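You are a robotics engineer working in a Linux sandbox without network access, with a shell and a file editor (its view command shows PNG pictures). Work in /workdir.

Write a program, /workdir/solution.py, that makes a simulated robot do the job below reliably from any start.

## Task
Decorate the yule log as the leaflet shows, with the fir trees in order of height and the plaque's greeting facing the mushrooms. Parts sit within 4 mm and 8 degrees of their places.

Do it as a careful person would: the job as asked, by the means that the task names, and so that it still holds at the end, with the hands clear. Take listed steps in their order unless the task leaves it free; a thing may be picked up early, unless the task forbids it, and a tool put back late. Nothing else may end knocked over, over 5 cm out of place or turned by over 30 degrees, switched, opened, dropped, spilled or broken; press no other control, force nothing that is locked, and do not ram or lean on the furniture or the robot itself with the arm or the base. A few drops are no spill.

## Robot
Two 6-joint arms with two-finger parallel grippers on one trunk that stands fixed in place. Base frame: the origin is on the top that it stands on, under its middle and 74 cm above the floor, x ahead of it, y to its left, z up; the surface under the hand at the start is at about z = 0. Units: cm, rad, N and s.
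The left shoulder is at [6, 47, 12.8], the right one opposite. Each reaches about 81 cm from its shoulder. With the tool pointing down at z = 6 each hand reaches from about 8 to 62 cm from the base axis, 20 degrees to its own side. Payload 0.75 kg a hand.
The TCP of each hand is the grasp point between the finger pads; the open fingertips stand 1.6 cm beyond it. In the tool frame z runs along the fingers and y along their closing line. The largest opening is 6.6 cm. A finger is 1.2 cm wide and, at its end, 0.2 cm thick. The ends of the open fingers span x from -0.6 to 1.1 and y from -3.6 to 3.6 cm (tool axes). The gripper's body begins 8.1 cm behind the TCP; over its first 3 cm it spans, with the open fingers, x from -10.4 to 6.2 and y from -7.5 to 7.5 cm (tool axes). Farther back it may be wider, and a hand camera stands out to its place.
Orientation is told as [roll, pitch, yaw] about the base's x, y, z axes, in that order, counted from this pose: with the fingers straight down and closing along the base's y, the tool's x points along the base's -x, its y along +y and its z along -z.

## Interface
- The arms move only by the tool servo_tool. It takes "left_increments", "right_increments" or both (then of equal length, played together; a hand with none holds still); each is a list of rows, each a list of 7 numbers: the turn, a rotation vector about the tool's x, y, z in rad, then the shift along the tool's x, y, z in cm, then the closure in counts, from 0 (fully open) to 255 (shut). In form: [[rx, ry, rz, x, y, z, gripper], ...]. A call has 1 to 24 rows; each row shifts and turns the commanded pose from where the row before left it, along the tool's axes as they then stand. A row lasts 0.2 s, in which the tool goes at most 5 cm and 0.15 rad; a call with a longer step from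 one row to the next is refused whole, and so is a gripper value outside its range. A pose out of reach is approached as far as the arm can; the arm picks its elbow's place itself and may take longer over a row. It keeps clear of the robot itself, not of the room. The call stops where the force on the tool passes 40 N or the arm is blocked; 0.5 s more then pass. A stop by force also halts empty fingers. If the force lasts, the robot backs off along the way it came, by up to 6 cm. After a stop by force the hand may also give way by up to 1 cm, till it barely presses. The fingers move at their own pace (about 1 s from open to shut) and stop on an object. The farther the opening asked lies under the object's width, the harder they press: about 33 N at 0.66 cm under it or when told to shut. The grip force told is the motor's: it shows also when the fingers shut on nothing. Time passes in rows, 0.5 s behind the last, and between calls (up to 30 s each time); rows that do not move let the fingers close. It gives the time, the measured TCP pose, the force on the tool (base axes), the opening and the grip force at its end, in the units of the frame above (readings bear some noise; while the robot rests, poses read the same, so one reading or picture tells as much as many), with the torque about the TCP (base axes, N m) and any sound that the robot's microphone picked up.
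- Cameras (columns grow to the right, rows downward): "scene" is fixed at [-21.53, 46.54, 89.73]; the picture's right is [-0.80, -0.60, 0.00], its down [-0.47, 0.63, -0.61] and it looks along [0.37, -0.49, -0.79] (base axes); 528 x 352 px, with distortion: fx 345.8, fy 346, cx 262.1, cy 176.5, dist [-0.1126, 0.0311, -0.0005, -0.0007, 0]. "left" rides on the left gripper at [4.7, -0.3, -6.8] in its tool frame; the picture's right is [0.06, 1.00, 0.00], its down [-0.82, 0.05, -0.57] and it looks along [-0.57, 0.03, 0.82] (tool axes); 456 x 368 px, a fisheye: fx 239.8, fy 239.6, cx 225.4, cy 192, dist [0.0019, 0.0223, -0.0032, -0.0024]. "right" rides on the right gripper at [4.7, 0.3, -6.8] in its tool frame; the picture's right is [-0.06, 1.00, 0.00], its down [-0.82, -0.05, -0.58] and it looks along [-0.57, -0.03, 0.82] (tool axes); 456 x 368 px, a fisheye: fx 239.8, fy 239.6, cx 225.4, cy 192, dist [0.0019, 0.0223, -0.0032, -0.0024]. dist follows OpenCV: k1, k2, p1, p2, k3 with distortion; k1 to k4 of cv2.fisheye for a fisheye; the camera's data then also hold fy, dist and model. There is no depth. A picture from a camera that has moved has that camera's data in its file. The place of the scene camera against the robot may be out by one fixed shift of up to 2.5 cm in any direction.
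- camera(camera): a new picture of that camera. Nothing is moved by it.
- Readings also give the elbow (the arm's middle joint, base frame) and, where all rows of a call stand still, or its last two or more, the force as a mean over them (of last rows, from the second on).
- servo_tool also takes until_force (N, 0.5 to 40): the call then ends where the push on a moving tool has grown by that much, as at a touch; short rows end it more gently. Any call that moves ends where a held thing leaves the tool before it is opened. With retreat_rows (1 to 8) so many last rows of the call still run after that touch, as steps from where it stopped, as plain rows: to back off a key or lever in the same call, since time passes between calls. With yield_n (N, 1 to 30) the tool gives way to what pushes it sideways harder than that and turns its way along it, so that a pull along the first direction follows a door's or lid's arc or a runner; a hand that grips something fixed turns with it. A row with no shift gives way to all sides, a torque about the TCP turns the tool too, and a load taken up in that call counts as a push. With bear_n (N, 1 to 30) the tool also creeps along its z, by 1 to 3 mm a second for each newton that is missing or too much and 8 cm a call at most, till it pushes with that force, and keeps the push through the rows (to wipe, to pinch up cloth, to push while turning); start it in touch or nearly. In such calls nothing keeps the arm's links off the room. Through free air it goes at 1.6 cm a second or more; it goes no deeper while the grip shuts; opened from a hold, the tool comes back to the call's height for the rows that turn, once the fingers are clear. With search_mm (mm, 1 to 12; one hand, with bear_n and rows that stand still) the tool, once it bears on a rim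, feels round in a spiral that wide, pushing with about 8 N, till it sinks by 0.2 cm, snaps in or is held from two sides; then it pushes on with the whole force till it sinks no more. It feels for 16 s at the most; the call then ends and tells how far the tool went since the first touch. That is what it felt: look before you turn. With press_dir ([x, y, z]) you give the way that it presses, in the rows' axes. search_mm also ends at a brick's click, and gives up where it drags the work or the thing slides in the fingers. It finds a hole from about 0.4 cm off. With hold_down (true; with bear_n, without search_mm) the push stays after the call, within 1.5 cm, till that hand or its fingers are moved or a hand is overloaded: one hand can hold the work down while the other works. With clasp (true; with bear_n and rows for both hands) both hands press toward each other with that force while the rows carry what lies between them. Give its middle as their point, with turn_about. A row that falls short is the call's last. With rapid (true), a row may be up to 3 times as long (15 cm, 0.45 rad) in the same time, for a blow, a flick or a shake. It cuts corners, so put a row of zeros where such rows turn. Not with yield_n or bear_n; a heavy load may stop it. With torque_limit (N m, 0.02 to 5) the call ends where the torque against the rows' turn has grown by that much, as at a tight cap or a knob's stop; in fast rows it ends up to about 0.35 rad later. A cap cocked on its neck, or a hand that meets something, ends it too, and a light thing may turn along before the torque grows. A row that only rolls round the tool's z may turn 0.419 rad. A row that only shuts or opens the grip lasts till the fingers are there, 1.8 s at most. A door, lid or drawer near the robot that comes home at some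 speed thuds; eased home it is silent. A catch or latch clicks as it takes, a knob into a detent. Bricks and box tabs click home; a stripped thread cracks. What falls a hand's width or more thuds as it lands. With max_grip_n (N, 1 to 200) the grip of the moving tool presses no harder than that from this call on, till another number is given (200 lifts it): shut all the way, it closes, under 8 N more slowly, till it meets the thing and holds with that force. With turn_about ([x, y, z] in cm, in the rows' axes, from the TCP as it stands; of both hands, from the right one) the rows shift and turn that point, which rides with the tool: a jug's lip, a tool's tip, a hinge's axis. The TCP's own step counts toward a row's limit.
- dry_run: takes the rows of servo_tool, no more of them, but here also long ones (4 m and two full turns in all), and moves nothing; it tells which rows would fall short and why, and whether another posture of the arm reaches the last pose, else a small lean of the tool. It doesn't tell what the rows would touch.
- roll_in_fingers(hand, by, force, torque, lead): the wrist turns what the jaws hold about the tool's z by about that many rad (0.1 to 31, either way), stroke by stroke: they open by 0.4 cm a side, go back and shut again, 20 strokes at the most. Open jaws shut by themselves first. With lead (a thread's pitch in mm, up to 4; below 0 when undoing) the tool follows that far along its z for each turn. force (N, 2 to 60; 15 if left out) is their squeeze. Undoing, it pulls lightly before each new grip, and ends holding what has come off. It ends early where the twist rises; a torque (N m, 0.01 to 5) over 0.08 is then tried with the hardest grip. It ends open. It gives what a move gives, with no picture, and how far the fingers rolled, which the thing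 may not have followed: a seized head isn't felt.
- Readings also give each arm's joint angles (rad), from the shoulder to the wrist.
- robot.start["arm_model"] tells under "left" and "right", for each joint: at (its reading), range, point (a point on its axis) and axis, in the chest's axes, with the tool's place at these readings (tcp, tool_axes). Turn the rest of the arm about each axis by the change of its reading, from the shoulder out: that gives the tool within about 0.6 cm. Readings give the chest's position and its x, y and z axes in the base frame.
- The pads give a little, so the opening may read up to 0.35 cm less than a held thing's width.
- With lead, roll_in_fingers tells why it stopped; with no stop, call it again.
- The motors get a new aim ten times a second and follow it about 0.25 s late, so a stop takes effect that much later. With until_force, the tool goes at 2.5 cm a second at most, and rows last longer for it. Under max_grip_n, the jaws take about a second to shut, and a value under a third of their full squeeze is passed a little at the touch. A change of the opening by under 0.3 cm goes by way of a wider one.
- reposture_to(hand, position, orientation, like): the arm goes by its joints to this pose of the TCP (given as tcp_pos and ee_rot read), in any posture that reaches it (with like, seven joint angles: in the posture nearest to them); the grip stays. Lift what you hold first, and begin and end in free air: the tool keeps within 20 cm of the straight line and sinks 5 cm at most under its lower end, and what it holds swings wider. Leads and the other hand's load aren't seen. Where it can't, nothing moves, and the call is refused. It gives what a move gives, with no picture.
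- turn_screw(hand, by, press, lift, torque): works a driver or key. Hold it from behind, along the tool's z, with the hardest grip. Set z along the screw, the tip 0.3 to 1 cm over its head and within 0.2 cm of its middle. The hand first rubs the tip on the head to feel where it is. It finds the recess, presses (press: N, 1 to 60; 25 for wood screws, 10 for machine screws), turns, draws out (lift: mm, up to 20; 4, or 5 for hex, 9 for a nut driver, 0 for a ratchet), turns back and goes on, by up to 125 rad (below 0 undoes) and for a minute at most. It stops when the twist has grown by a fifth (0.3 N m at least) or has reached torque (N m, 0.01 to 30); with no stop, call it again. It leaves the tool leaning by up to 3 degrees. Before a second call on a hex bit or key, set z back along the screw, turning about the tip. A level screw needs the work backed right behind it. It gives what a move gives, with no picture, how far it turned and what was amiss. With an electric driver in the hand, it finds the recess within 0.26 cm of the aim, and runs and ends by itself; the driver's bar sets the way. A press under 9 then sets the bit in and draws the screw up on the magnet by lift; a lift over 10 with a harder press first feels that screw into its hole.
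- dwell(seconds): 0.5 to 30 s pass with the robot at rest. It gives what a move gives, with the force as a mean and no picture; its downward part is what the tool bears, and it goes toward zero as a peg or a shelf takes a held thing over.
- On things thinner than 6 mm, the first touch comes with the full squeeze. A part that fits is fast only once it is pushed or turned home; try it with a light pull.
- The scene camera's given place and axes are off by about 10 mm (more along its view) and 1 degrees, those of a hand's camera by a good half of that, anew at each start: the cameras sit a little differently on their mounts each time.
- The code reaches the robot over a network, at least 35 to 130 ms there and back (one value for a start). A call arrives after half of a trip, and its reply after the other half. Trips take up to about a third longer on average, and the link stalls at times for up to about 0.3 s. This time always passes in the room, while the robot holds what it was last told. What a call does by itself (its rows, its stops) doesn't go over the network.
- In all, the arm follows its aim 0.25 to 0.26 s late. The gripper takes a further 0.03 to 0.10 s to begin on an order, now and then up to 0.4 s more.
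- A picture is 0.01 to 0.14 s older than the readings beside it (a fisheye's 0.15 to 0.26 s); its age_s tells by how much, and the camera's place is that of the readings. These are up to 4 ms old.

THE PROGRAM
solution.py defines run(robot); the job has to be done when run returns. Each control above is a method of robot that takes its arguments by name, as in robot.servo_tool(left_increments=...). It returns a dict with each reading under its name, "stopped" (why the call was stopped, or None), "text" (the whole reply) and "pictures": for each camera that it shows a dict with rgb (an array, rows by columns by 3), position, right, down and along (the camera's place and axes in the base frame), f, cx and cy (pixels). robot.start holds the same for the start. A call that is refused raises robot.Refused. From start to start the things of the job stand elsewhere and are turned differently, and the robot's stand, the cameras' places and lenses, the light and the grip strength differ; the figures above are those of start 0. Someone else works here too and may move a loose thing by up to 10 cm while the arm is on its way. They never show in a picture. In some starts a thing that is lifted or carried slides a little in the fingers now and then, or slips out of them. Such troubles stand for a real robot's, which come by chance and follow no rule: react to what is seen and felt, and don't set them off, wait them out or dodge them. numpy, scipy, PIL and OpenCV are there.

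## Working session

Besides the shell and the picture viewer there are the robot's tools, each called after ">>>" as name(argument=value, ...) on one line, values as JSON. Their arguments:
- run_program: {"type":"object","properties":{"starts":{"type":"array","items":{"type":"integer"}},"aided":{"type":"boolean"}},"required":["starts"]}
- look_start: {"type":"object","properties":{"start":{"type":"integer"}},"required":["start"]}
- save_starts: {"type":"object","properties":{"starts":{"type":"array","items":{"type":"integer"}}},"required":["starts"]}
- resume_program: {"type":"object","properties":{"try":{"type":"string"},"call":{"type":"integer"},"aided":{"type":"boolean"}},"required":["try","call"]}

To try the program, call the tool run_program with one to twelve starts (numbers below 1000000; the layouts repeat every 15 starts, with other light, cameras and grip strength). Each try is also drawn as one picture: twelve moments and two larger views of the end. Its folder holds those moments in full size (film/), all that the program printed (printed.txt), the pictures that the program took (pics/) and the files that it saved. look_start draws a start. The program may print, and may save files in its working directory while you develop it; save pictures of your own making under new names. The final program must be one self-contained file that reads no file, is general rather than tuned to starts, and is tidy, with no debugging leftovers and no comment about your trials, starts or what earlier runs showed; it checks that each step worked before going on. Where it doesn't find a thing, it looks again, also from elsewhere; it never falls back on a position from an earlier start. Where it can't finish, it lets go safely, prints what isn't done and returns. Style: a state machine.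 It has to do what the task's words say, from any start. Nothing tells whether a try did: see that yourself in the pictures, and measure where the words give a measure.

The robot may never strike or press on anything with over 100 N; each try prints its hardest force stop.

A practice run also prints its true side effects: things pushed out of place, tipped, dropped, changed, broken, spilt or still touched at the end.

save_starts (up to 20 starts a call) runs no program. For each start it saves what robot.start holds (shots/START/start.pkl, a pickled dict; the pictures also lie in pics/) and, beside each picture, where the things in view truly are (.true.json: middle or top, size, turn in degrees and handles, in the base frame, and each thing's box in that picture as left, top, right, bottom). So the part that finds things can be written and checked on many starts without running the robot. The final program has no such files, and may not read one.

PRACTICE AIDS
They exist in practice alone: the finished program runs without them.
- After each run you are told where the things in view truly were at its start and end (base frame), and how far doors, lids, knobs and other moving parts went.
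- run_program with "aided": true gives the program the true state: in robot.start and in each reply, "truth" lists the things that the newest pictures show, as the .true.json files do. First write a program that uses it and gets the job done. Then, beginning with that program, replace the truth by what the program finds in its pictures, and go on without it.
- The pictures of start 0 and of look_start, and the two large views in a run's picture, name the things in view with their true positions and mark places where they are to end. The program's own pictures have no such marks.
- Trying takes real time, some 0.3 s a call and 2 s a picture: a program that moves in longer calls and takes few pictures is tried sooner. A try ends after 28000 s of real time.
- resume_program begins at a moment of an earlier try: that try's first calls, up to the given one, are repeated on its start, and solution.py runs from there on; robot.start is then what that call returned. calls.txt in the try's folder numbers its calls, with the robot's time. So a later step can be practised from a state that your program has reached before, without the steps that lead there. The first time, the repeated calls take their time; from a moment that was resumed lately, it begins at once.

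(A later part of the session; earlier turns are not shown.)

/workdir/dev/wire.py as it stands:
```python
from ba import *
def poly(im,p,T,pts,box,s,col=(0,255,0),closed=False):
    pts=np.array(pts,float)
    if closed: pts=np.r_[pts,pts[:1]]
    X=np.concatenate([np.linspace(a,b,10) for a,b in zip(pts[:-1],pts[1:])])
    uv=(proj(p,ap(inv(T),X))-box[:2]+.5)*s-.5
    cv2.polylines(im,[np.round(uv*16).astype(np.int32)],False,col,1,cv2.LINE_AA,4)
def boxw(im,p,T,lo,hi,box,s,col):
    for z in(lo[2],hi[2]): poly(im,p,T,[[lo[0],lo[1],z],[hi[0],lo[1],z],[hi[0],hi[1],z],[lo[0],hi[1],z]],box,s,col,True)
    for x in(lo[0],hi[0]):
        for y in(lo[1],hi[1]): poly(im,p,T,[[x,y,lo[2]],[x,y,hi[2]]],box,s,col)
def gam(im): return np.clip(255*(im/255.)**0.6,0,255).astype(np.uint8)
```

>>> run_program(starts=[7], aided=true)

```text
start 7: the program ran to its end; ended at 68 s after 51 calls; force stops 0; side effects: none; picture: runs/006_start7/film.png
truly, at the start (base frame, cm): chocolate end plate middle [17.7, 37.2, 4.6], turned -93.0 degrees; chocolate end plate middle [17.4, 31.7, 4.6], turned -93.0 degrees; greeting plaque middle [17.1, 26.2, 2.7], turned -3.0 degrees; tall fir tree middle [20.2, -31.2, 4.8], turned 104.0 degrees; medium fir tree middle [21.8, -37.6, 4.3], turned 104.0 degrees; small fir tree middle [18.6, -24.8, 3.9], turned 104.0 degrees; mushroom stem middle [-0.5, 20.9, 1.7], turned 126.0 degrees; mushroom cap middle [4.1, -17.2, 0.9], turned 68.0 degrees; mushroom stem middle [9.0, 27.8, 1.7], turned 121.0 degrees; mushroom cap middle [10.9, -32.7, 0.9], turned 52.0 degrees; mushroom stem middle [9.1, 21.5, 1.7], turned 118.0 degrees; mushroom cap middle [2.4, -34.3, 0.9], turned 88.0 degrees; yule log leaflet middle [36.2, -8.0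, 14.5], turned -88.0 degrees; yule log middle [16.5, -2.2, 3.8], turned -90.0 degrees; tree block middle [20.2, -31.2, 1.5], turned -76.0 degrees; chocolate rack middle [17.4, 31.7, 0.9], turned -93.0 degrees
truly, at the end (base frame, cm): chocolate end plate middle [17.7, 37.2, 4.6], turned -93.0 degrees; chocolate end plate middle [17.4, 31.7, 4.6], turned -93.0 degrees; greeting plaque middle [17.1, 26.2, 2.7], turned -3.0 degrees; tall fir tree middle [20.2, -31.2, 4.8], turned 104.0 degrees; medium fir tree middle [21.8, -37.6, 4.3], turned 104.0 degrees; small fir tree middle [18.6, -24.8, 3.9], turned 104.0 degrees; mushroom stem middle [-0.5, 20.9, 1.7], turned 126.0 degrees; mushroom cap middle [4.1, -17.2, 0.9], turned 68.0 degrees; mushroom stem middle [9.0, 27.8, 1.7], turned 121.0 degrees; mushroom cap middle [10.9, -32.7, 0.9], turned 52.0 degrees; mushroom stem middle [9.1, 21.5, 1.7], turned 118.0 degrees; mushroom cap middle [2.4, -34.3, 0.9], turned 88.0 degrees; yule log middle [16.5, -2.2, 3.8], turned -90.0 degrees; yule log leaflet middle [36.2, -8.0, 14.5], turned -88.0 degrees; tree block middle [20.2, -31.2, 1.5], turned -76.0 degrees; chocolate rack middle [17.4, 31.7, 0.9], turned -93.0 degrees
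e': [20.2, -31.2, 1.5], 'size': [19.0, 6.0, 3.0], 'yaw': -76.0, 'tilt': 0, 'foot_top_z': [0.0, 3.0]}, {'name': 'chocolate rack', 'centre': [17.4, 31.7, 0.9], 'size': [16.0, 9.0, 1.8], 'yaw': -93.0, 'tilt': 0, 'foot_top_z': [0.0, 1.8]}], 'pictures': {}}
40 40 5 5 {'stopped': None, 'text': 'every row is in reach', 'every row is in reach': '', 'truth': [{'name': 'chocolate end plate', 'centre': [17.7, 37.2, 4.6], 'size': [0.6, 8.0, 8.0], 'yaw': -93.0, 'tilt': 0, 'foot_top_z': [0.6, 8.6]}, {'name': 'chocolate end plate', 'centre': [17.4, 31.7, 4.6], 'size': [0.6, 8.0, 8.0], 'yaw': -93.0, 'tilt': 0, 'foot_top_z': [0.6, 8.6]}, {'name': 'greeting plaque', 'centre': [17.1, 26.2, 2.7], 'size': [6.1, 0.5, 4.2], 'yaw': -3.0, 'tilt': 0, 'foot_top_z': [0.6, 4.8]}, {'name': 'tall fir tree', 'centre': [20.2, -31.2, 4.8], 'size': [4.1, 4.1, 8.3], 'yaw': 104.0, 'tilt': 0, 'foot_top_z': [0.6, 8.9]}, {'name': 'medium fir tree', 'centre': [21.8, -37.6, 4.3], 'size': [3.5, 3.5, 7.4], 'yaw': 104.0, 'tilt': 0, 'foot_top_z': [0.6, 8.0]}, {'name': 'small fir tree', 'centre': [18.6, -24.8, 3.9], 'size': [2.8, 2.8, 6.5], 'yaw': 104.0, 'tilt': 0, 'foot_top_z': [0.6, 7.1]}, {'name': 'mushroom stem', 'centre': [-0.5, 20.9, 1.7], 'size': [2.1, 2.1, 3.3], 'yaw': 126.0, 'tilt': 0, 'foot_top_z': [0.0, 3.3]}, {'name': 'mushroom cap', 'centre': [4.1, -17.2, 0.9], 'size': [3.4, 3.4, 1.8], 'yaw': 68.0, 'tilt': 0, 'foot_top_z': [0.0, 1.8]}, {'name': 'mushroom stem', 'centre': [9.0, 27.8, 1.7], 'size': [2.1, 2.1, 3.3], 'yaw': 121.0, 'tilt': 0, 'foot_top_z': [0.0, 3.3]}, {'name': 'mushroom cap', 'centre': [10.9, -32.7, 0.9], 'size': [3.4, 3.4, 1.8], 'yaw': 52.0, 'tilt': 0, 'foot_top_z': [0.0, 1.8]}, {'name': 'mushroom stem', 'centre': [9.1, 21.5, 1.7], 'size': [2.1, 2.1, 3.3], 'yaw': 118.0, 'tilt': 0, 'foot_top_z':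 [0.0, 3.3]}, {'name': 'mushroom cap', 'centre': [2.4, -34.3, 0.9], 'size': [3.4, 3.4, 1.8], 'yaw': 88.0, 'tilt': 0, 'foot_top_z': [0.0, 1.8]}, {'name': 'yule log', 'centre': [16.5, -2.2, 3.8], 'size': [32.0, 16.0, 7.6], 'yaw': -90.0, 'tilt': 0, 'foot_top_z': [0.0, 7.6]}, {'name': 'yule log leaflet', 'centre': [36.2, -8.0, 14.5], 'size': [42.0, 13.6, 29.0], 'yaw': -88.0, 'tilt': 0, 'foot_top_z': [0.0, 29.0]}, {'name': 'tree block', 'centre': [20.2, -31.2, 1.5], 'size': [19.0, 6.0, 3.0], 'yaw': -76.0, 'tilt': 0, 'foot_top_z': [0.0, 3.0]}, {'name': 'chocolate rack', 'centre': [17.4, 31.7, 0.9], 'size': [16.0, 9.0, 1.8], 'yaw': -93.0, 'tilt': 0, 'foot_top_z': [0.0, 1.8]}], 'pictures': {}}
```

```bash
cd /workdir; ls; ls src dev runs; cut -c1-170 runs/006_start7/printed.txt | head -120
```

```text
dev
mont.py
pics
runs
shots
solution.py
src
start0
view
dev:
F.pkl
O.pkl
V.pkl
V2.pkl
an1.py
an2.py
an3.py
ba.py
ba2.py
base0.py
exp4.py
fing.py
geo.py
kin.py
wire.py

runs:
002_start3
003_start0
004_start7
005_start5
005_start7
006_start7

src:
10_geometry.py
20_arm.py
travel miss mm [-0.6  1.6 -1.1] deg [-0.5 -0.2 -0.1] bias [-2.   2.4 -1.7  2.1 -2.2 -2.1] lag [ 1.3 16.2  6.6  2.   3.7  2.3]
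 corr miss mm [ 0.1 -1.6 -0.7] deg [-0.  -0.4 -0.1] bias [-2.   2.4 -1.7  2.1 -2.2 -2.1] lag [ 1.3 16.2  6.6  2.   3.7  2.3]
 corr miss mm [-0.9  0.2 -2.1] deg [-0.4  0.3 -0.1] bias [-2.   2.4 -1.7  2.1 -2.2 -2.1] lag [ 1.3 16.2  6.6  2.   3.7  2.3]
 down miss mm [ 1.1  0.3 -0.6] deg [-0.2 -0.2 -0.3] bias [-2.   2.4 -1.5  2.1 -2.6 -2.1] lag [ 1.3 16.2  6.7  2.   3.9  2.3]
 down miss mm [ 1.   0.  -1.1] deg [ 0.1 -0.2 -0.3] bias [-2.   2.4 -3.3  2.1  0.2 -2.1] lag [ 1.3 16.2  6.1  2.   2.9  2.3]
 down miss mm [0.9 0.6 0.4] deg [-0.2 -0.1 -0.1] bias [-2.   2.4 -2.6  2.1 -1.5 -2.1] lag [ 1.3 16.2  6.3  2.   3.5  2.3]
 down miss mm [ 0.1 -0.9  0.3] deg [0.1 0.2 0.3] bias [-2.   2.4 -0.3  2.1 -2.9 -2.1] lag [ 1.3 16.2  7.1  2.   4.   2.3]
 side miss mm [-0.5  0.1  0.2] deg [ 0.2 -0.3  0.3] bias [-2.   2.4 -0.3  2.1 -2.9 -2.1] lag [ 1.3 16.2  7.1  2.   4.   2.3]
 side miss mm [ 0.8 -0.1 -0.1] deg [ 0.2 -0.3  0.3] bias [-2.   2.4 -0.3  2.1 -2.9 -2.1] lag [ 1.3 16.2  7.1  2.   4.   2.3]
travel miss mm [ 2.  -0.7 -1.6] deg [-0.2  0.1  0.3] bias [-2.4 -2.8 -1.5  3.5  0.5 -3.6] lag [ 1.5 16.2  7.5  2.5  5.3  2.8]
 corr miss mm [ 0.9 -1.3 -2.3] deg [-0.   0.2  0.2] bias [-2.4 -2.8 -1.5  3.5  0.5 -3.6] lag [ 1.5 16.2  7.5  2.5  5.3  2.8]
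 corr miss mm [ 0.2 -0.1 -5.2] deg [-0.1  0.5 -0.3] bias [-2.4 -2.8 -1.5  3.5  0.5 -3.6] lag [ 1.5 16.2  7.5  2.5  5.3  2.8]
 down miss mm [-0.7 -0.1  3.2] deg [-0.  0.  0.] bias [-2.4 -2.8  2.3  3.5 -3.9 -5.1] lag [ 1.5 16.2  8.8  2.5  6.   3.3]
 down miss mm [-0.7  0.6 -3.8] deg [ 0.3  0.1 -0. ] bias [-2.4 -2.8 -0.7  3.5 -0.5 -5.1] lag [ 1.5 16.2  7.8  2.5  4.9  3.3]
 down miss mm [1.3 0.3 0.9] deg [-0.1  0.2  0.2] bias [-2.4 -2.8  1.4  3.5 -4.6 -5.1] lag [ 1.5 16.2  8.5  2.5  6.   3.3]
 down miss mm [ 2.  -0.3 -0.7] deg [-0.4  0.  -0.2] bias [-2.4 -2.8  2.8  3.5 -5.1 -5.1] lag [ 1.5 16.2  9.   2.5  6.   3.3]
 side miss mm [-0.3  0.4  1.5] deg [ 0.1 -0.2  0.1] bias [-2.4 -2.8  1.7  3.5 -5.1 -5.1] lag [ 1.5 16.2  9.3  2.5  6.   3.3]
 side miss mm [1.7 0.  0.7] deg [-0.3 -0.1  0. ] bias [-2.4 -2.8  1.7  3.5 -5.1 -5.1] lag [ 1.5 16.2  9.3  2.5  6.   3.3]
travel miss mm [-0.9 -0.6  1.6] deg [ 0.6 -0.9  0. ] bias [-3.2 -1.4 -3.4  6.4  3.2 -8. ] lag [ 1.2 15.7  9.5  1.6  6.   2.3]
 corr miss mm [-0.2  0.9  0.3] deg [-0.1  0.   0.1] bias [-3.2 -0.  -3.4  6.4  3.2 -8. ] lag [ 1.2 16.1  9.5  1.6  6.   2.3]
 corr miss mm [-0.1 -0.8  0.1] deg [-0.  -0.1 -0.2] bias [-3.2 -0.  -3.4  6.4  3.2 -8. ] lag [ 1.2 16.1  9.5  1.6  6.   2.3]
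 down miss mm [ 0.2  0.3 -0.5] deg [ 0.  -0.1 -0.2] bias [-3.2  0.6 -4.7  6.4  4.7 -8. ] lag [ 1.2 16.3  9.   1.6  5.5  2.3]
 down miss mm [ 0.3  0.3 -0.1] deg [ 0.  -0.1 -0.2] bias [-3.2  1.8 -5.7  6.4  5.5 -8. ] lag [ 1.2 16.7  8.7  1.6  5.2  2.3]
 down miss mm [ 0.4  0.1 -0.1] deg [ 0.  -0.2  0.3] bias [-3.2  3.5 -6.9  6.4  7.1 -8. ] lag [ 1.2 17.3  8.3  1.6  4.7  2.3]
 down miss mm [1.4 0.  0.3] deg [-0.4  0.  -0.2] bias [-3.2  2.7 -6.1  6.4  5.3 -8. ] lag [ 1.2 17.   8.5  1.6  5.3  2.3]
 side miss mm [-0.4 -2.   0.1] deg [-0.1 -0.2 -0.3] bias [ -3.2   2.7  -6.1   6.4   5.3 -13. ] lag [ 1.2 17.   8.5  1.6  5.3  4. ]
 side miss mm [-0.4 -0.3  0.6] deg [-0.1 -0.2 -0.2] bias [ -3.2   2.7  -6.1   6.4   5.3 -13. ] lag [ 1.2 17.   8.5  1.6  5.3  4. ]
no posture -260
55 55 5 7 {'stopped': None, 'text': 'every row is in reach', 'every row is in reach': '', 'truth': [{'name': 'chocolate end plate', 'centre': [17.7, 37.2, 4.6], 'size': [
50 50 5 6 {'stopped': None, 'text': 'every row is in reach', 'every row is in reach': '', 'truth': [{'name': 'chocolate end plate', 'centre': [17.7, 37.2, 4.6], 'size': [
45 45 5 5 {'stopped': None, 'text': 'every row is in reach', 'every row is in reach': '', 'truth': [{'name': 'chocolate end plate', 'centre': [17.7, 37.2, 4.6], 'size': [
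60 35 5 5 {'stopped': None, 'text': 'every row is in reach', 'every row is in reach': '', 'truth': [{'name': 'chocolate end plate', 'centre': [17.7, 37.2, 4.6], 'size': [
40 40 5 5 {'stopped': None, 'text': 'every row is in reach', 'every row is in reach': '', 'truth': [{'name': 'chocolate end plate', 'centre': [17.7, 37.2, 4.6], 'size': [
```

```bash
cd /workdir; cat src/10_geometry.py src/20_arm.py; cat dev/exp4.py
```

```text
"""Decorates the yule log: end plates, fir trees, plaque, mushroom stems, mushroom caps.

Lengths are in cm and angles in rad unless a name says degrees. A pose is a 4 x 4 matrix.
"""
import itertools
import time

import cv2
import numpy as np
from scipy.optimize import least_squares
from scipy.spatial.transform import Rotation


class Trouble(Exception):
    """A step did not work; the state machine decides what follows."""


# ---------------------------------------------------------------- poses

TOOL_DOWN = np.diag([-1.0, 1.0, -1.0, 1.0])
UP = np.array([0.0, 0.0, 1.0])


def pose(shift=(0, 0, 0), turn=(0, 0, 0)):
    T = np.eye(4)
    T[:3, :3] = cv2.Rodrigues(np.array(turn, float))[0]
    T[:3, 3] = shift
    return T


def flat_pose(x, y, yaw=0.0, z=0.0):
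    return pose((x, y, z), (0, 0, yaw))


def from_twist(v):
    return pose(v[:3], v[3:6])


def to_twist(T):
    return np.r_[T[:3, 3], Rotation.from_matrix(T[:3, :3]).as_rotvec()]


def inverse(T):
    out = np.eye(4)
    out[:3, :3] = T[:3, :3].T
    out[:3, 3] = -T[:3, :3].T @ T[:3, 3]
    return out


def apply(T, points):
    return np.asarray(points, float) @ T[:3, :3].T + T[:3, 3]


def shifted(T, by):
    out = T.copy()
    out[:3, 3] += by
    return out


def yaw_of(T):
    return np.arctan2(T[1, 0], T[0, 0])


def lean_of(T):
    return np.arccos(np.clip(T[2, 2], -1, 1))


def wrap(angle):
    return (angle + np.pi) % (2 * np.pi) - np.pi


def unit(v):
    v = np.asarray(v, float)
    return v / (np.linalg.norm(v, axis=-1, keepdims=True) + 1e-12)


def tool_pose(point, heading_deg, tilt_deg=0.0):
    """Fingers down and leaning by tilt towards the heading, the way that the camera looks."""
    heading, tilt = np.radians([heading_deg, tilt_deg])
    return pose(point, (0, 0, heading)) @ pose(turn=(0, -tilt, 0)) @ TOOL_DOWN


# ---------------------------------------------------------------- the arms

JOINTS = [0, 1, 3, 4, 5, 6]
FULL_GAP = 6.6
ROW_SHIFT, ROW_TURN, ROWS_PER_CALL = 4.0, 0.13, 24
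FRICTION_LAG = np.array([2.0, 17.0, 6.0, 3.0, 3.0, 3.0]) * 1e-3
JOINT_STEP = 1.2e-3


class Chain:
    """Kinematics of one arm, with its calibration: six joint offsets and three sags."""

    def __init__(self, start, name):
        model = start["arm_model"][name]
        chest = np.array(start["chest position"])
        self.home = np.array(model["at"])[JOINTS]
        self.limits = np.array(model["range"])[JOINTS]
        self.points = np.array(model["point"])[JOINTS] + chest
        self.axes = unit(np.array(model["axis"])[JOINTS])
        self.tool = pose(chest + model["tcp"], Rotation.from_matrix(np.transpose(model["tool_axes"])).as_rotvec())
        self.calibration = np.zeros(9)

    def frames(self, q):
        """The tool's pose, and each joint's axis and point, at the joint angles q."""
        T, link = np.eye(4), np.eye(4)
        axes, points = np.empty((6, 3)), np.empty((6, 3))
        for i in range(6):
            axes[i] = T[:3, :3] @ self.axes[i]
            points[i] = T[:3, :3] @ self.points[i] + T[:3, 3]
            link[:3, :3] = cv2.Rodrigues(self.axes[i] * (q[i] - self.home[i]))[0]
            link[:3, 3] = self.points[i] - link[:3, :3] @ self.points[i]
            T = T @ link
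        return T @ self.tool, axes, points

    def read_pose(self, q):
        return self.frames(q)[0]

    def errors(self, q, calibration=None):
        """How far the joints truly stand from their readings q."""
        calibration = self.calibration if calibration is None else calibration
        T, axes, points = self.frames(q)
        masses = ((0.8, points[2]), (0.6, points[4]), (1.0, T[:3, 3] - 12 * T[:3, 2]))
        out = calibration[:6].copy()
        for k, joint in enumerate((1, 2, 4)):
            lever = sum(mass * (at - points[joint]) for mass, at in masses[k:])
            out[joint] -= calibration[6 + k] * (axes[joint, 0] * lever[1] - axes[joint, 1] * lever[0]) / 100
        return out

    def true_pose(self, q, calibration=None):
        return self.read_pose(q + self.errors(q, calibration))

    def solve(self, goal, q):
        """Joint angles near q that read as the goal, or None."""
        q = np.array(q, float)
        weight = np.array([1, 1, 1, 20, 20, 20.0])
        for _ in range(40):
            T, axes, points = self.frames(q)
            miss = weight * np.r_[goal[:3, 3] - T[:3, 3], cv2.Rodrigues(goal[:3, :3] @ T[:3, :3].T)[0].ravel()]
            if np.abs(miss).max() < 1e-3:
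                return q
            J = np.vstack([np.cross(axes, T[:3, 3] - points).T, axes.T]) * weight[:, None]
            step = np.linalg.solve(J.T @ J + 0.05 * np.eye(6), J.T @ miss)
            q += step * min(1.0, 0.4 / np.abs(step).max())
        return None

    def solve_true(self, goal, q):
        """Joint readings near q at which the tool truly is at the goal, or None."""
        true = self.solve(goal, q)
        return None if true is None else true - self.errors(true - self.calibration[:6])

    def posture(self, goal):
        """Joint readings for the goal with the elbow up and the wrist bent down, or None."""
        wrist = goal[:3, 3] - 20 * goal[:3, 2] - self.points[1]
        if np.linalg.norm(wrist) > 60:
            return None
        home = self.points[4] - self.points[1]
        waist = self.home[0] + self.axes[0, 2] * wrap(np.arctan2(wrist[1], wrist[0]) - np.arctan2(home[1], home[0]))
        q = np.array([waist, 0.0, 1.7, 0.0, 1.3, 0.0])
        T, axes, _ = self.frames(q)
        q[5] = np.arctan2(np.cross(T[:3, 1], goal[:3, 1]) @ axes[5], T[:3, 1] @ goal[:3, 1])
        q = self.solve_true(goal, q)
        if q is None:
            return None
        q[5] = wrap(q[5])
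        return q if self.allows(q) and q[4] > 0.3 else None

    def allows(self, q, margin=0.06):
        return bool(np.all(q > self.limits[:, 0] + margin) and np.all(q < self.limits[:, 1] - margin) and q[2] > 0.38)


class Arm:
    """Moves one arm to true poses, making up for the friction and softness of its joints."""

    def __init__(self, robot, name):
        self.robot, self.name = robot, name
        self.chain = Chain(robot.start, name)
        self.q = self.chain.home.copy()
        self.take(robot.start)
        self.aim = self.q.copy()
        self.bias = np.zeros(6)
        self.lag = FRICTION_LAG.copy()
        self.way = np.zeros(6)
        self.closure = 0

    def take(self, reply):
        read = pose(reply[self.name + "_tcp_pos"], Rotation.from_euler("xyz", reply[self.name + "_ee_rot"]).as_rotvec())
        angles = np.array(reply[self.name + "_joint angles"])[JOINTS]
        q = self.chain.solve(read @ TOOL_DOWN, angles)
        self.q = angles if q is None else q
        self.gap = reply[self.name + "_finger_gap"]

    @property
    def pose(self):
        return self.chain.true_pose(self.q)

    def line(self, goal, end=None, start=None, step=ROW_SHIFT):
        """Joint readings along a straight line to the goal; end is its posture where that is far off."""
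        q = self.q if start is None else start
        end = self.chain.solve_true(goal, q) if end is None else end
        if end is None or not self.chain.allows(end, 0.02):
            return None
        first, origin = q, self.chain.true_pose(q)[:3, 3]
        count = int(np.ceil(max(np.linalg.norm(goal[:3, 3] - origin) / step, np.abs(end - q).max() / 0.2, 1)))
        path = []
        for share in np.arange(1, count) / count:
            T = self.chain.true_pose(first + share * (end - first))
            T[:3, 3] = origin + share * (goal[:3, 3] - origin)
            q = self.chain.solve_true(T, first + share * (end - first))
            if q is None or not self.chain.allows(q, 0.02):
                return None
            path.append(q)
        return path + [end]

    def rows(self, aims):
        """Rows of servo_tool that lead from the present aim through the given ones."""
        rows, last = [], self.aim
        for aim in aims:
            for pieces in range(1, 40):
                poses = [self.chain.read_pose(last + (aim - last) * k / pieces) for k in range(pieces + 1)]
                steps = np.array([to_twist(inverse(a) @ b) for a, b in zip(poses, poses[1:])])
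                if (np.linalg.norm(steps[:, :3], axis=1).max() < 4.9
                        and np.linalg.norm(steps[:, 3:], axis=1).max() < ROW_TURN):
                    break
            rows += [[*map(float, s[3:]), *map(float, s[:3]), self.closure] for s in steps]
            last = aim
        return rows

    def send(self, rows, **options):
        for k in range(0, len(rows), ROWS_PER_CALL):
            reply = self.robot.servo_tool(**{self.name + "_increments": rows[k:k + ROWS_PER_CALL]}, **options)
            self.take(reply)
            if reply["stopped"]:
                self.forget_aim()
                raise Trouble(f"the {self.name} arm was stopped: {reply['stopped']}")

    def forget_aim(self):
        self.aim, self.way, self.bias = self.q.copy(), np.zeros(6), np.zeros(6)

    def follow(self, path, free=True, **options):
        """Goes through the joint readings of a path. In free air the joints' lag is learnt from it."""
        aims, last, offset = [], self.q, self.aim - self.q
        travel = np.zeros(6)
        for q in path:
            way = np.where(np.abs(q - last) > JOINT_STEP, np.sign(q - last), 0)
            turned = (way != 0) & (way != self.way)
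            far = np.abs(q - last) > 0.02
            offset = np.where(turned | far, self.bias + way * self.lag, offset)
            travel = np.where(turned, 0, travel) + np.abs(q - last)
            self.way = np.where(way != 0, way, self.way)
            last = np.where(way != 0, q, last)
            aims.append(last + offset)
        self.send(self.rows(aims), **options)
        self.aim = aims[-1]
        if not free:
            return
        if np.linalg.norm(self.chain.read_pose(path[-1])[:3, 3] - self.chain.read_pose(self.q)[:3, 3]) > 2.2:
            self.forget_aim()
            raise Trouble(f"the {self.name} arm fell short")
        surprise = np.where(travel > 0.012, self.aim - self.q - self.bias - self.way * self.lag, 0)
        self.bias += 0.45 * surprise
        self.lag = np.clip(self.lag + 0.15 * surprise * self.way, 0.3 * FRICTION_LAG, 2.0 * FRICTION_LAG)

    def go(self, goal, step=ROW_SHIFT, free=True):
        path = self.line(goal, step=step)
        if path is None:
            raise Trouble(f"the {self.name} arm cannot reach its goal")
        self.follow(path, free)

    def settle(self, goal, within=0.12, tries=4):
        """Goes to the goal and corrects until the readings are that near to it."""
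        for _ in range(tries):
            miss = to_twist(inverse(goal) @ self.pose)
            if np.linalg.norm(miss[:3]) < within and np.linalg.norm(miss[3:]) < 0.012 + within / 20:
                return
            self.go(goal, step=2.0)

    def set_gap(self, gap, **options):
        self.closure = int(round(255 * np.clip(1 - gap / FULL_GAP, 0, 1)))
        self.send([[0, 0, 0, 0, 0, 0, self.closure]], **options)

import pickle
LOG=[]
def snap(robot,A,tag='',other=None):
    time.sleep(.3); r=robot.camera(camera=A.name); LOG.append((tag,A.name,r,dict(q=A.q,oq=None if other is None else other.q)))
def travel(A,T):
    q=A.chain.posture(T);p=A.line(T,q);A.follow(p)
def run(robot):
    np.set_printoptions(precision=1,suppress=True,linewidth=200)
    L,R=Arm(robot,'left'),Arm(robot,'right')
    L.chain.calibration=np.r_[np.radians([-.28,.17,-.09,-.73,1.81,-.84]),0,.004,.005]
    R.chain.calibration=np.r_[np.radians([-.42,.23,-.37,.6,1.12,-1.56]),0,.008,0]
    travel(L,tool_pose([18,25,28],0));travel(R,tool_pose([18,-25,28],0))
    def rep(A,T,tag):
        print(tag,'miss mm',10*(A.pose[:3,3]-T[:3,3]),'deg',np.degrees(to_twist(inverse(T)@A.pose)[3:]),'bias',A.bias*1e3,'lag',A.lag*1e3)
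    for p,h,t in(([19,10,20],0,10),([19,-8,19],-90,25),([8,24,14],-60,0)):
        T=tool_pose(p,h,t);travel(L,T);rep(L,T,'travel')
        for k in range(2): L.go(T);rep(L,T,' corr')
        for k in range(4): T=shifted(T,[0,0,-1 if k else -2.5]);L.go(T,step=1);rep(L,T,' down')
        T=shifted(T,[.2,-.2,0])
        for k in range(2): L.go(T);rep(L,T,' side')
        L.go(shifted(T,[0,0,5]))
    travel(R,tool_pose([17,-14,30],90,50))
    for p,h,t in(([17,12,22],0,0),([17,12,22],-90,0),([17,12,22],-180,0),([17,12,22],-270+10,0)):
        T=tool_pose(p,h,t);q=L.chain.posture(T)
        if q is None: print('no posture',h);continue
        travel(L,T);snap(robot,R,'hand',L)
    travel(L,tool_pose([17,25,22],-60,0))
    travel(R,tool_pose([17,-20,26],90,20))
    for tl,tr in((55,55),(50,50),(45,45),(60,35),(40,40)):
        travel(L,tool_pose([18,2.5,24],-90,tl))
        for sep in(5,):
            T=tool_pose([18,2.5-sep,24],90,tr);path=R.line(T,R.chain.posture(T))
            rows=R.rows(path);print(tl,tr,sep,len(rows),robot.dry_run(right_increments=rows))
    pickle.dump(LOG,open('log.pkl','wb'))
```

```bash
cd /workdir; ls runs/006_start7 runs/006_start7/pics shots/0 shots/0/pics; cat mont.py; cat dev/geo.py; cat dev/fing.py; cat dev/ba2.py | head -150
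```

```text
runs/006_start7:
calls.txt
film
film.png
log.pkl
pics
printed.txt
solution.py

runs/006_start7/pics:
000_left.json
000_left.png
000_right.json
000_right.png
000_scene.json
000_scene.png
042_right.json
042_right.png
045_right.json
045_right.png
047_right.json
047_right.png

shots/0:
pics
start.pkl

shots/0/pics:
000_left.json
000_left.png
000_left.true.json
000_right.json
000_right.png
000_right.true.json
000_scene.json
000_scene.png
000_scene.true.json
import sys, cv2, numpy as np
def mont(files, out, cols=3, scale=1.0, crop=None):
    ims=[]
    for f in files:
        im=cv2.imread(f)
        if crop: im=im[crop[1]:crop[3],crop[0]:crop[2]]
        im=cv2.resize(im,None,fx=scale,fy=scale,interpolation=cv2.INTER_CUBIC)
        cv2.putText(im,f[-28:],(3,12),0,0.4,(0,255,255),1)
        ims.append(im)
    h=max(i.shape[0] for i in ims); w=max(i.shape[1] for i in ims)
    rows=(len(ims)+cols-1)//cols
    M=np.zeros((rows*h,cols*w,3),np.uint8)
    for k,i in enumerate(ims):
        M[k//cols*h:k//cols*h+i.shape[0],k%cols*w:k%cols*w+i.shape[1]]=i
    cv2.imwrite(out,M)
if __name__=='__main__':
    mont(sys.argv[4:],sys.argv[1],int(sys.argv[2]),float(sys.argv[3]))
import numpy as np, cv2, pickle
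from scipy.spatial.transform import Rotation as Rot
def load(run): return pickle.load(open(f'/workdir/runs/{run}/log.pkl','rb'))
def camT(p):
    T=np.eye(4);T[:3,:3]=np.array([p['right'],p['down'],p['along']]).T
    u,_,v=np.linalg.svd(T[:3,:3]);T[:3,:3]=u@v;T[:3,3]=p['position'];return T
def proj(p,X):
    r=np.hypot(X[...,0],X[...,1])+1e-9;th=np.arctan2(r,X[...,2]);k=p['dist'];t2=th*th
    s=th*(1+t2*(k[0]+t2*(k[1]+t2*(k[2]+t2*k[3]))))/r
    return np.stack([p['cx']+p['f']*s*X[...,0],p['cy']+p['fy']*s*X[...,1]],-1)
def ray(p,uv):
    uv=np.array(uv,float);x=(uv[...,0]-p['cx'])/p['f'];y=(uv[...,1]-p['cy'])/p['fy'];d=np.hypot(x,y)+1e-9;th=d.copy();k=p['dist']
    for _ in range(12):
        t2=th*th;th=d/(1+t2*(k[0]+t2*(k[1]+t2*(k[2]+t2*k[3]))))
    return np.stack([x/d*np.sin(th),y/d*np.sin(th),np.cos(th)],-1)
def ap(T,X): return np.asarray(X)@T[:3,:3].T+T[:3,3]
def inv(T): return np.linalg.inv(T)
def se3(v):
    T=np.eye(4);T[:3,:3]=Rot.from_rotvec(v[3:]).as_matrix();T[:3,3]=v[:3];return T
def unse3(T): return np.r_[T[:3,3],Rot.from_matrix(T[:3,:3]).as_rotvec()]
def onplane(p,T,uv,z):
    d=ray(p,uv)@T[:3,:3].T;return T[:3,3]+d*((z-T[2,3])/d[...,2])[...,None]
def zoom(rgb,box,s):
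    im=cv2.resize(np.ascontiguousarray(rgb[box[1]:box[3],box[0]:box[2],::-1]),None,fx=s,fy=s,interpolation=cv2.INTER_CUBIC)
    return im
def grid(ims,cols,out):
    h=max(i.shape[0] for i in ims); w=max(i.shape[1] for i in ims);rows=(len(ims)+cols-1)//cols
    M=np.zeros((rows*h,cols*w,3),np.uint8)
    for k,i in enumerate(ims): M[k//cols*h:k//cols*h+i.shape[0],k%cols*w:k%cols*w+i.shape[1]]=i
    cv2.imwrite(out,M)
from wire import *
import warnings; warnings.simplefilter('ignore')
def nominal(c):
    s=1 if c=='left' else -1
    al=np.array([-.573,.035*s,.819]);rt=np.array([.061*s,.998,0]);dn=np.cross(al,rt)
    T=np.eye(4);T[:3,:3]=Rot.from_matrix(np.array([rt,dn,al]).T).as_matrix();T[:3,3]=[4.71,-.28*s,-6.87];return T
G=dict(ax=.55,ay=.15,bx=-.55,by=0.,tz=1.6,tx=.55,tx2=-.55,cx=1.9,cy=1.3,dx=-1.6,dy=0.,ty=0.)
def fmodel(g,gap):
    E=[]
    for s in(1,-1):
        P=lambda x,y,z:[x,s*(gap/2+y),z]
        A=np.array(P(g['ax'],g['ay'],1.6));C=np.array(P(g['cx'],g['cy'],-1.6))
        E+=line(A+.06*(C-A),C,16,[1,s,0],0,'o')
        B=np.array(P(g['bx'],g['by'],1.6));D=np.array(P(g['dx'],g['dy'],-4.5))
        E+=line(B+.05*(D-B),D,24,[0,-s,0],0,'i')
        E+=line(P(.4,g['ty'],g['tz']),P(-.4,g['ty'],g['tz']),6,[0,-s,0],0,'t')
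    return [np.array([e[i] for e in E]) for i in range(5)]
def fmeasure(p,F,T,M,half):
    uv,n=geom(p,T,M);s=np.arange(-half-1,half+1.01,.5);q=uv[:,None]+s[None,:,None]*n[:,None]
    pr=samp(F,q);g=pr[:,2:]-pr[:,:-2];s=s[1:-1]
    ins=np.maximum(samp(F,q[:,1:-1]-4*n[:,None]),samp(F,q[:,1:-1]-8*n[:,None]))
    k=np.argmax(g*np.exp(-.5*(s/half)**2)*(ins<70),1);i=np.arange(len(k));k=np.clip(k,1,len(s)-2)
    for _ in range(2): k=np.clip(k+(g[i,k+1]>g[i,k])-1*(g[i,k-1]>g[i,k]),1,len(s)-2)
    a,b,c=g[i,k-1],g[i,k],g[i,k+1];d=s[k]+.5*np.clip(.5*(a-c)/np.minimum(a-2*b+c,-1e-6),-1,1)
    e=uv+d[:,None]*n;ok=(b>5)&(e[:,0]>4)&(e[:,0]<451)&(e[:,1]>4)&(e[:,1]<363)&(ins[i,k]<70)
    return e,n,ok,d
def ff(p): return cv2.GaussianBlur(p['rgb'].astype(np.float32).mean(2),(0,0),.7)
def fba(C,G,keys,halves):
    for h in halves:
        nk=len(keys);A=np.zeros((nk+6*len(C),)*2);b=np.zeros(len(A));rs=[]
        for i,v in enumerate(C):
            T=v['N']@se3(v['x']);v['n']=0
            for p,F,gap in v['pics']:
                M=fmodel(G,gap);e,n,ok,d=fmeasure(p,F,T,M,h)
                f=lambda X,T:((proj(p,ap(inv(T),X[ok]))-e[ok])*n[ok]).sum(1)
                r=f(M[0],T);J=np.zeros((len(r),len(A)))
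                for k,key in enumerate(keys):
                    g=dict(G);g[key]+=1e-4;J[:,k]=(f(fmodel(g,gap)[0],T)-r)/1e-4
                for k in range(6): J[:,nk+6*i+k]=(f(M[0],v['N']@se3(v['x']+np.eye(6)[k]*1e-5))-r)/1e-5
                w=1/(1+(r/max(h/3,.5))**2)/max(1,h/3)**2;A+=J.T@(J*w[:,None]);b-=J.T@(w*r);rs.append(r);v['n']+=(abs(r)<1).sum()/len(v['pics'])
        pw=np.r_[np.ones(nk)*1,np.tile([6,6,6,1e4,1e4,1e4],len(C))]
        x=np.linalg.solve(A+np.diag(pw),b-pw*np.r_[np.zeros(nk),np.concatenate([v['x'] for v in C])])
        for k,key in enumerate(keys):G[key]+=x[k]
        for i,v in enumerate(C):v['x']=v['x']+x[nk+6*i:nk+6*i+6]
    print('med',np.median(abs(np.concatenate(rs))),{k:round(float(x),3) for k,x in G.items()})
if __name__=='__main__':
    C=[]
    for s in range(15):
        st=pickle.load(open(f'../shots/{s}/start.pkl','rb'))
        for c in('left','right'):
            p=st['pictures'][c];pics=[(p,ff(p),6.6)]
            if s in(5,7):
                for t,cc,r,l in load(f'005_start{s}'):
                    if cc==c and t in('g0','g70','g140','g200','view'): pics.append((r['pictures'][c],ff(r['pictures'][c]),{'g70':4.8,'g140':3.0,'g200':1.41}.get(t,6.6)))
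            C.append(dict(s=s,c=c,N=nominal(c),x=np.zeros(6),pics=pics))
    fba(C,G,['ax','bx','cx','cy','dx'],[40,40,30,30,30,20,20,20,15,15,10,10])
    fba(C,G,['ax','ay','bx','by','cx','cy','dx','dy','ty'],[10,10,10,6,6,6,4,4,4,3,3,3,2,2,2,2,2])
    for v in C: print(v['s'],v['c'][0],int(v['n']),v['x'][:3],np.degrees(v['x'][3:]),end='\n' if v['c']=='right' else ' | ')
    print(np.mean([v['x'] for v in C],0)*[1,1,1,57,57,57],np.std([v['x'] for v in C],0)*[1,1,1,57,57,57])
    pickle.dump((G,{(v['s'],v['c']):v['N']@se3(v['x']) for v in C}),open('F.pkl','wb'))
    grid([draw(v['pics'][0][0],v['N']@se3(v['x']),fmodel(G,6.6),1)[110:] for v in C[8:20]],4,'../view/a.png')
from ba import *
import warnings; warnings.simplefilter('ignore')
def ba(V,G,keys,halves,model=model,measure=measure):
    for h in halves:
        nk=len(keys);A=np.zeros((nk+6*len(V),)*2);b=np.zeros(len(A));rs=[]
        for i,v in enumerate(V):
            p,T=v['p'],v['T'];cam=T[:3,3];M=model(G,cam);e,n,ok,d=measure(p,v['F'],T,M,h)
            f=lambda X,T:((proj(p,ap(inv(T),X[ok]))-e[ok])*n[ok]).sum(1)
            r=f(M[0],T);J=np.zeros((len(r),len(A)))
            for k,key in enumerate(keys):
                g=dict(G);g[key]+=1e-4;J[:,k]=(f(model(g,cam)[0],T)-r)/1e-4
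            for k in range(6): J[:,nk+6*i+k]=(f(M[0],T@se3(np.eye(6)[k]*1e-5))-r)/1e-5
            w=1/(1+(r/max(h/4,.5))**2);A+=J.T@(J*w[:,None]);b-=J.T@(w*r);rs.append(r)
        x=np.linalg.solve(A+np.diag(np.r_[np.ones(nk)*3,np.tile([3,3,3,300,300,300],len(V))]),b)
        for k,key in enumerate(keys):G[key]+=x[k]
        for i,v in enumerate(V):v['T']=v['T']@se3(x[nk+6*i:nk+6*i+6])
    print('med',np.median(abs(np.concatenate(rs))),{k:round(float(x),2) for k,x in G.items()})
if __name__=='__main__':
    V=pickle.load(open('V.pkl','rb'))
    keys=[k for k in G if k not in('bx','by','zt','wx','lw')]
    ba([v for v in V if v['T'][2,3]>19],G,keys,[6,6,6,6,5,5,5,4,4,3,3,2,2])
    V=[]
    for run in('003_start0','004_start7'):
        for j,d in enumerate(load(run)):
            c,r=d[1],d[2]
            if c=='scene':continue
            lg=[x for x in r['truth'] if x['name']=='yule log']
            if not lg: continue
            p=r['pictures'][c];T=camT(p);T[:3,3]-=[*lg[0]['centre'][:2],0];F=feats(p);best=(0,0)
            for a in(-.08,-.04,0,.04,.08):
                for b in(-.05,0,.05):
                    x=fit(p,F,T@se3(np.r_[0,0,0,a,b,0]),G,[12,8,5,3])
                    if x[1]>best[1]:best=x
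            if best[1]>105:V.append(dict(run=run,j=j,c=c,p=p,F=F,T0=T,T=best[0],n=best[1],last=d[3] if len(d)>3 else None))
    ba(V,G,keys,[3,3,3,2,2,2,2])
    pickle.dump((V,G),open('V2.pkl','wb'))
    for v in V:
        print(v['run'],v['j'],v['c'],v['n'],'cam',v['T0'][:3,3],'dpos',v['T'][:3,3]-v['T0'][:3,3],'drot(base)',np.degrees(Rot.from_matrix(v['T'][:3,:3]@v['T0'][:3,:3].T).as_rotvec()),'drot(cam)',np.degrees(unse3(inv(v['T0'])@v['T'])[3:]))
```

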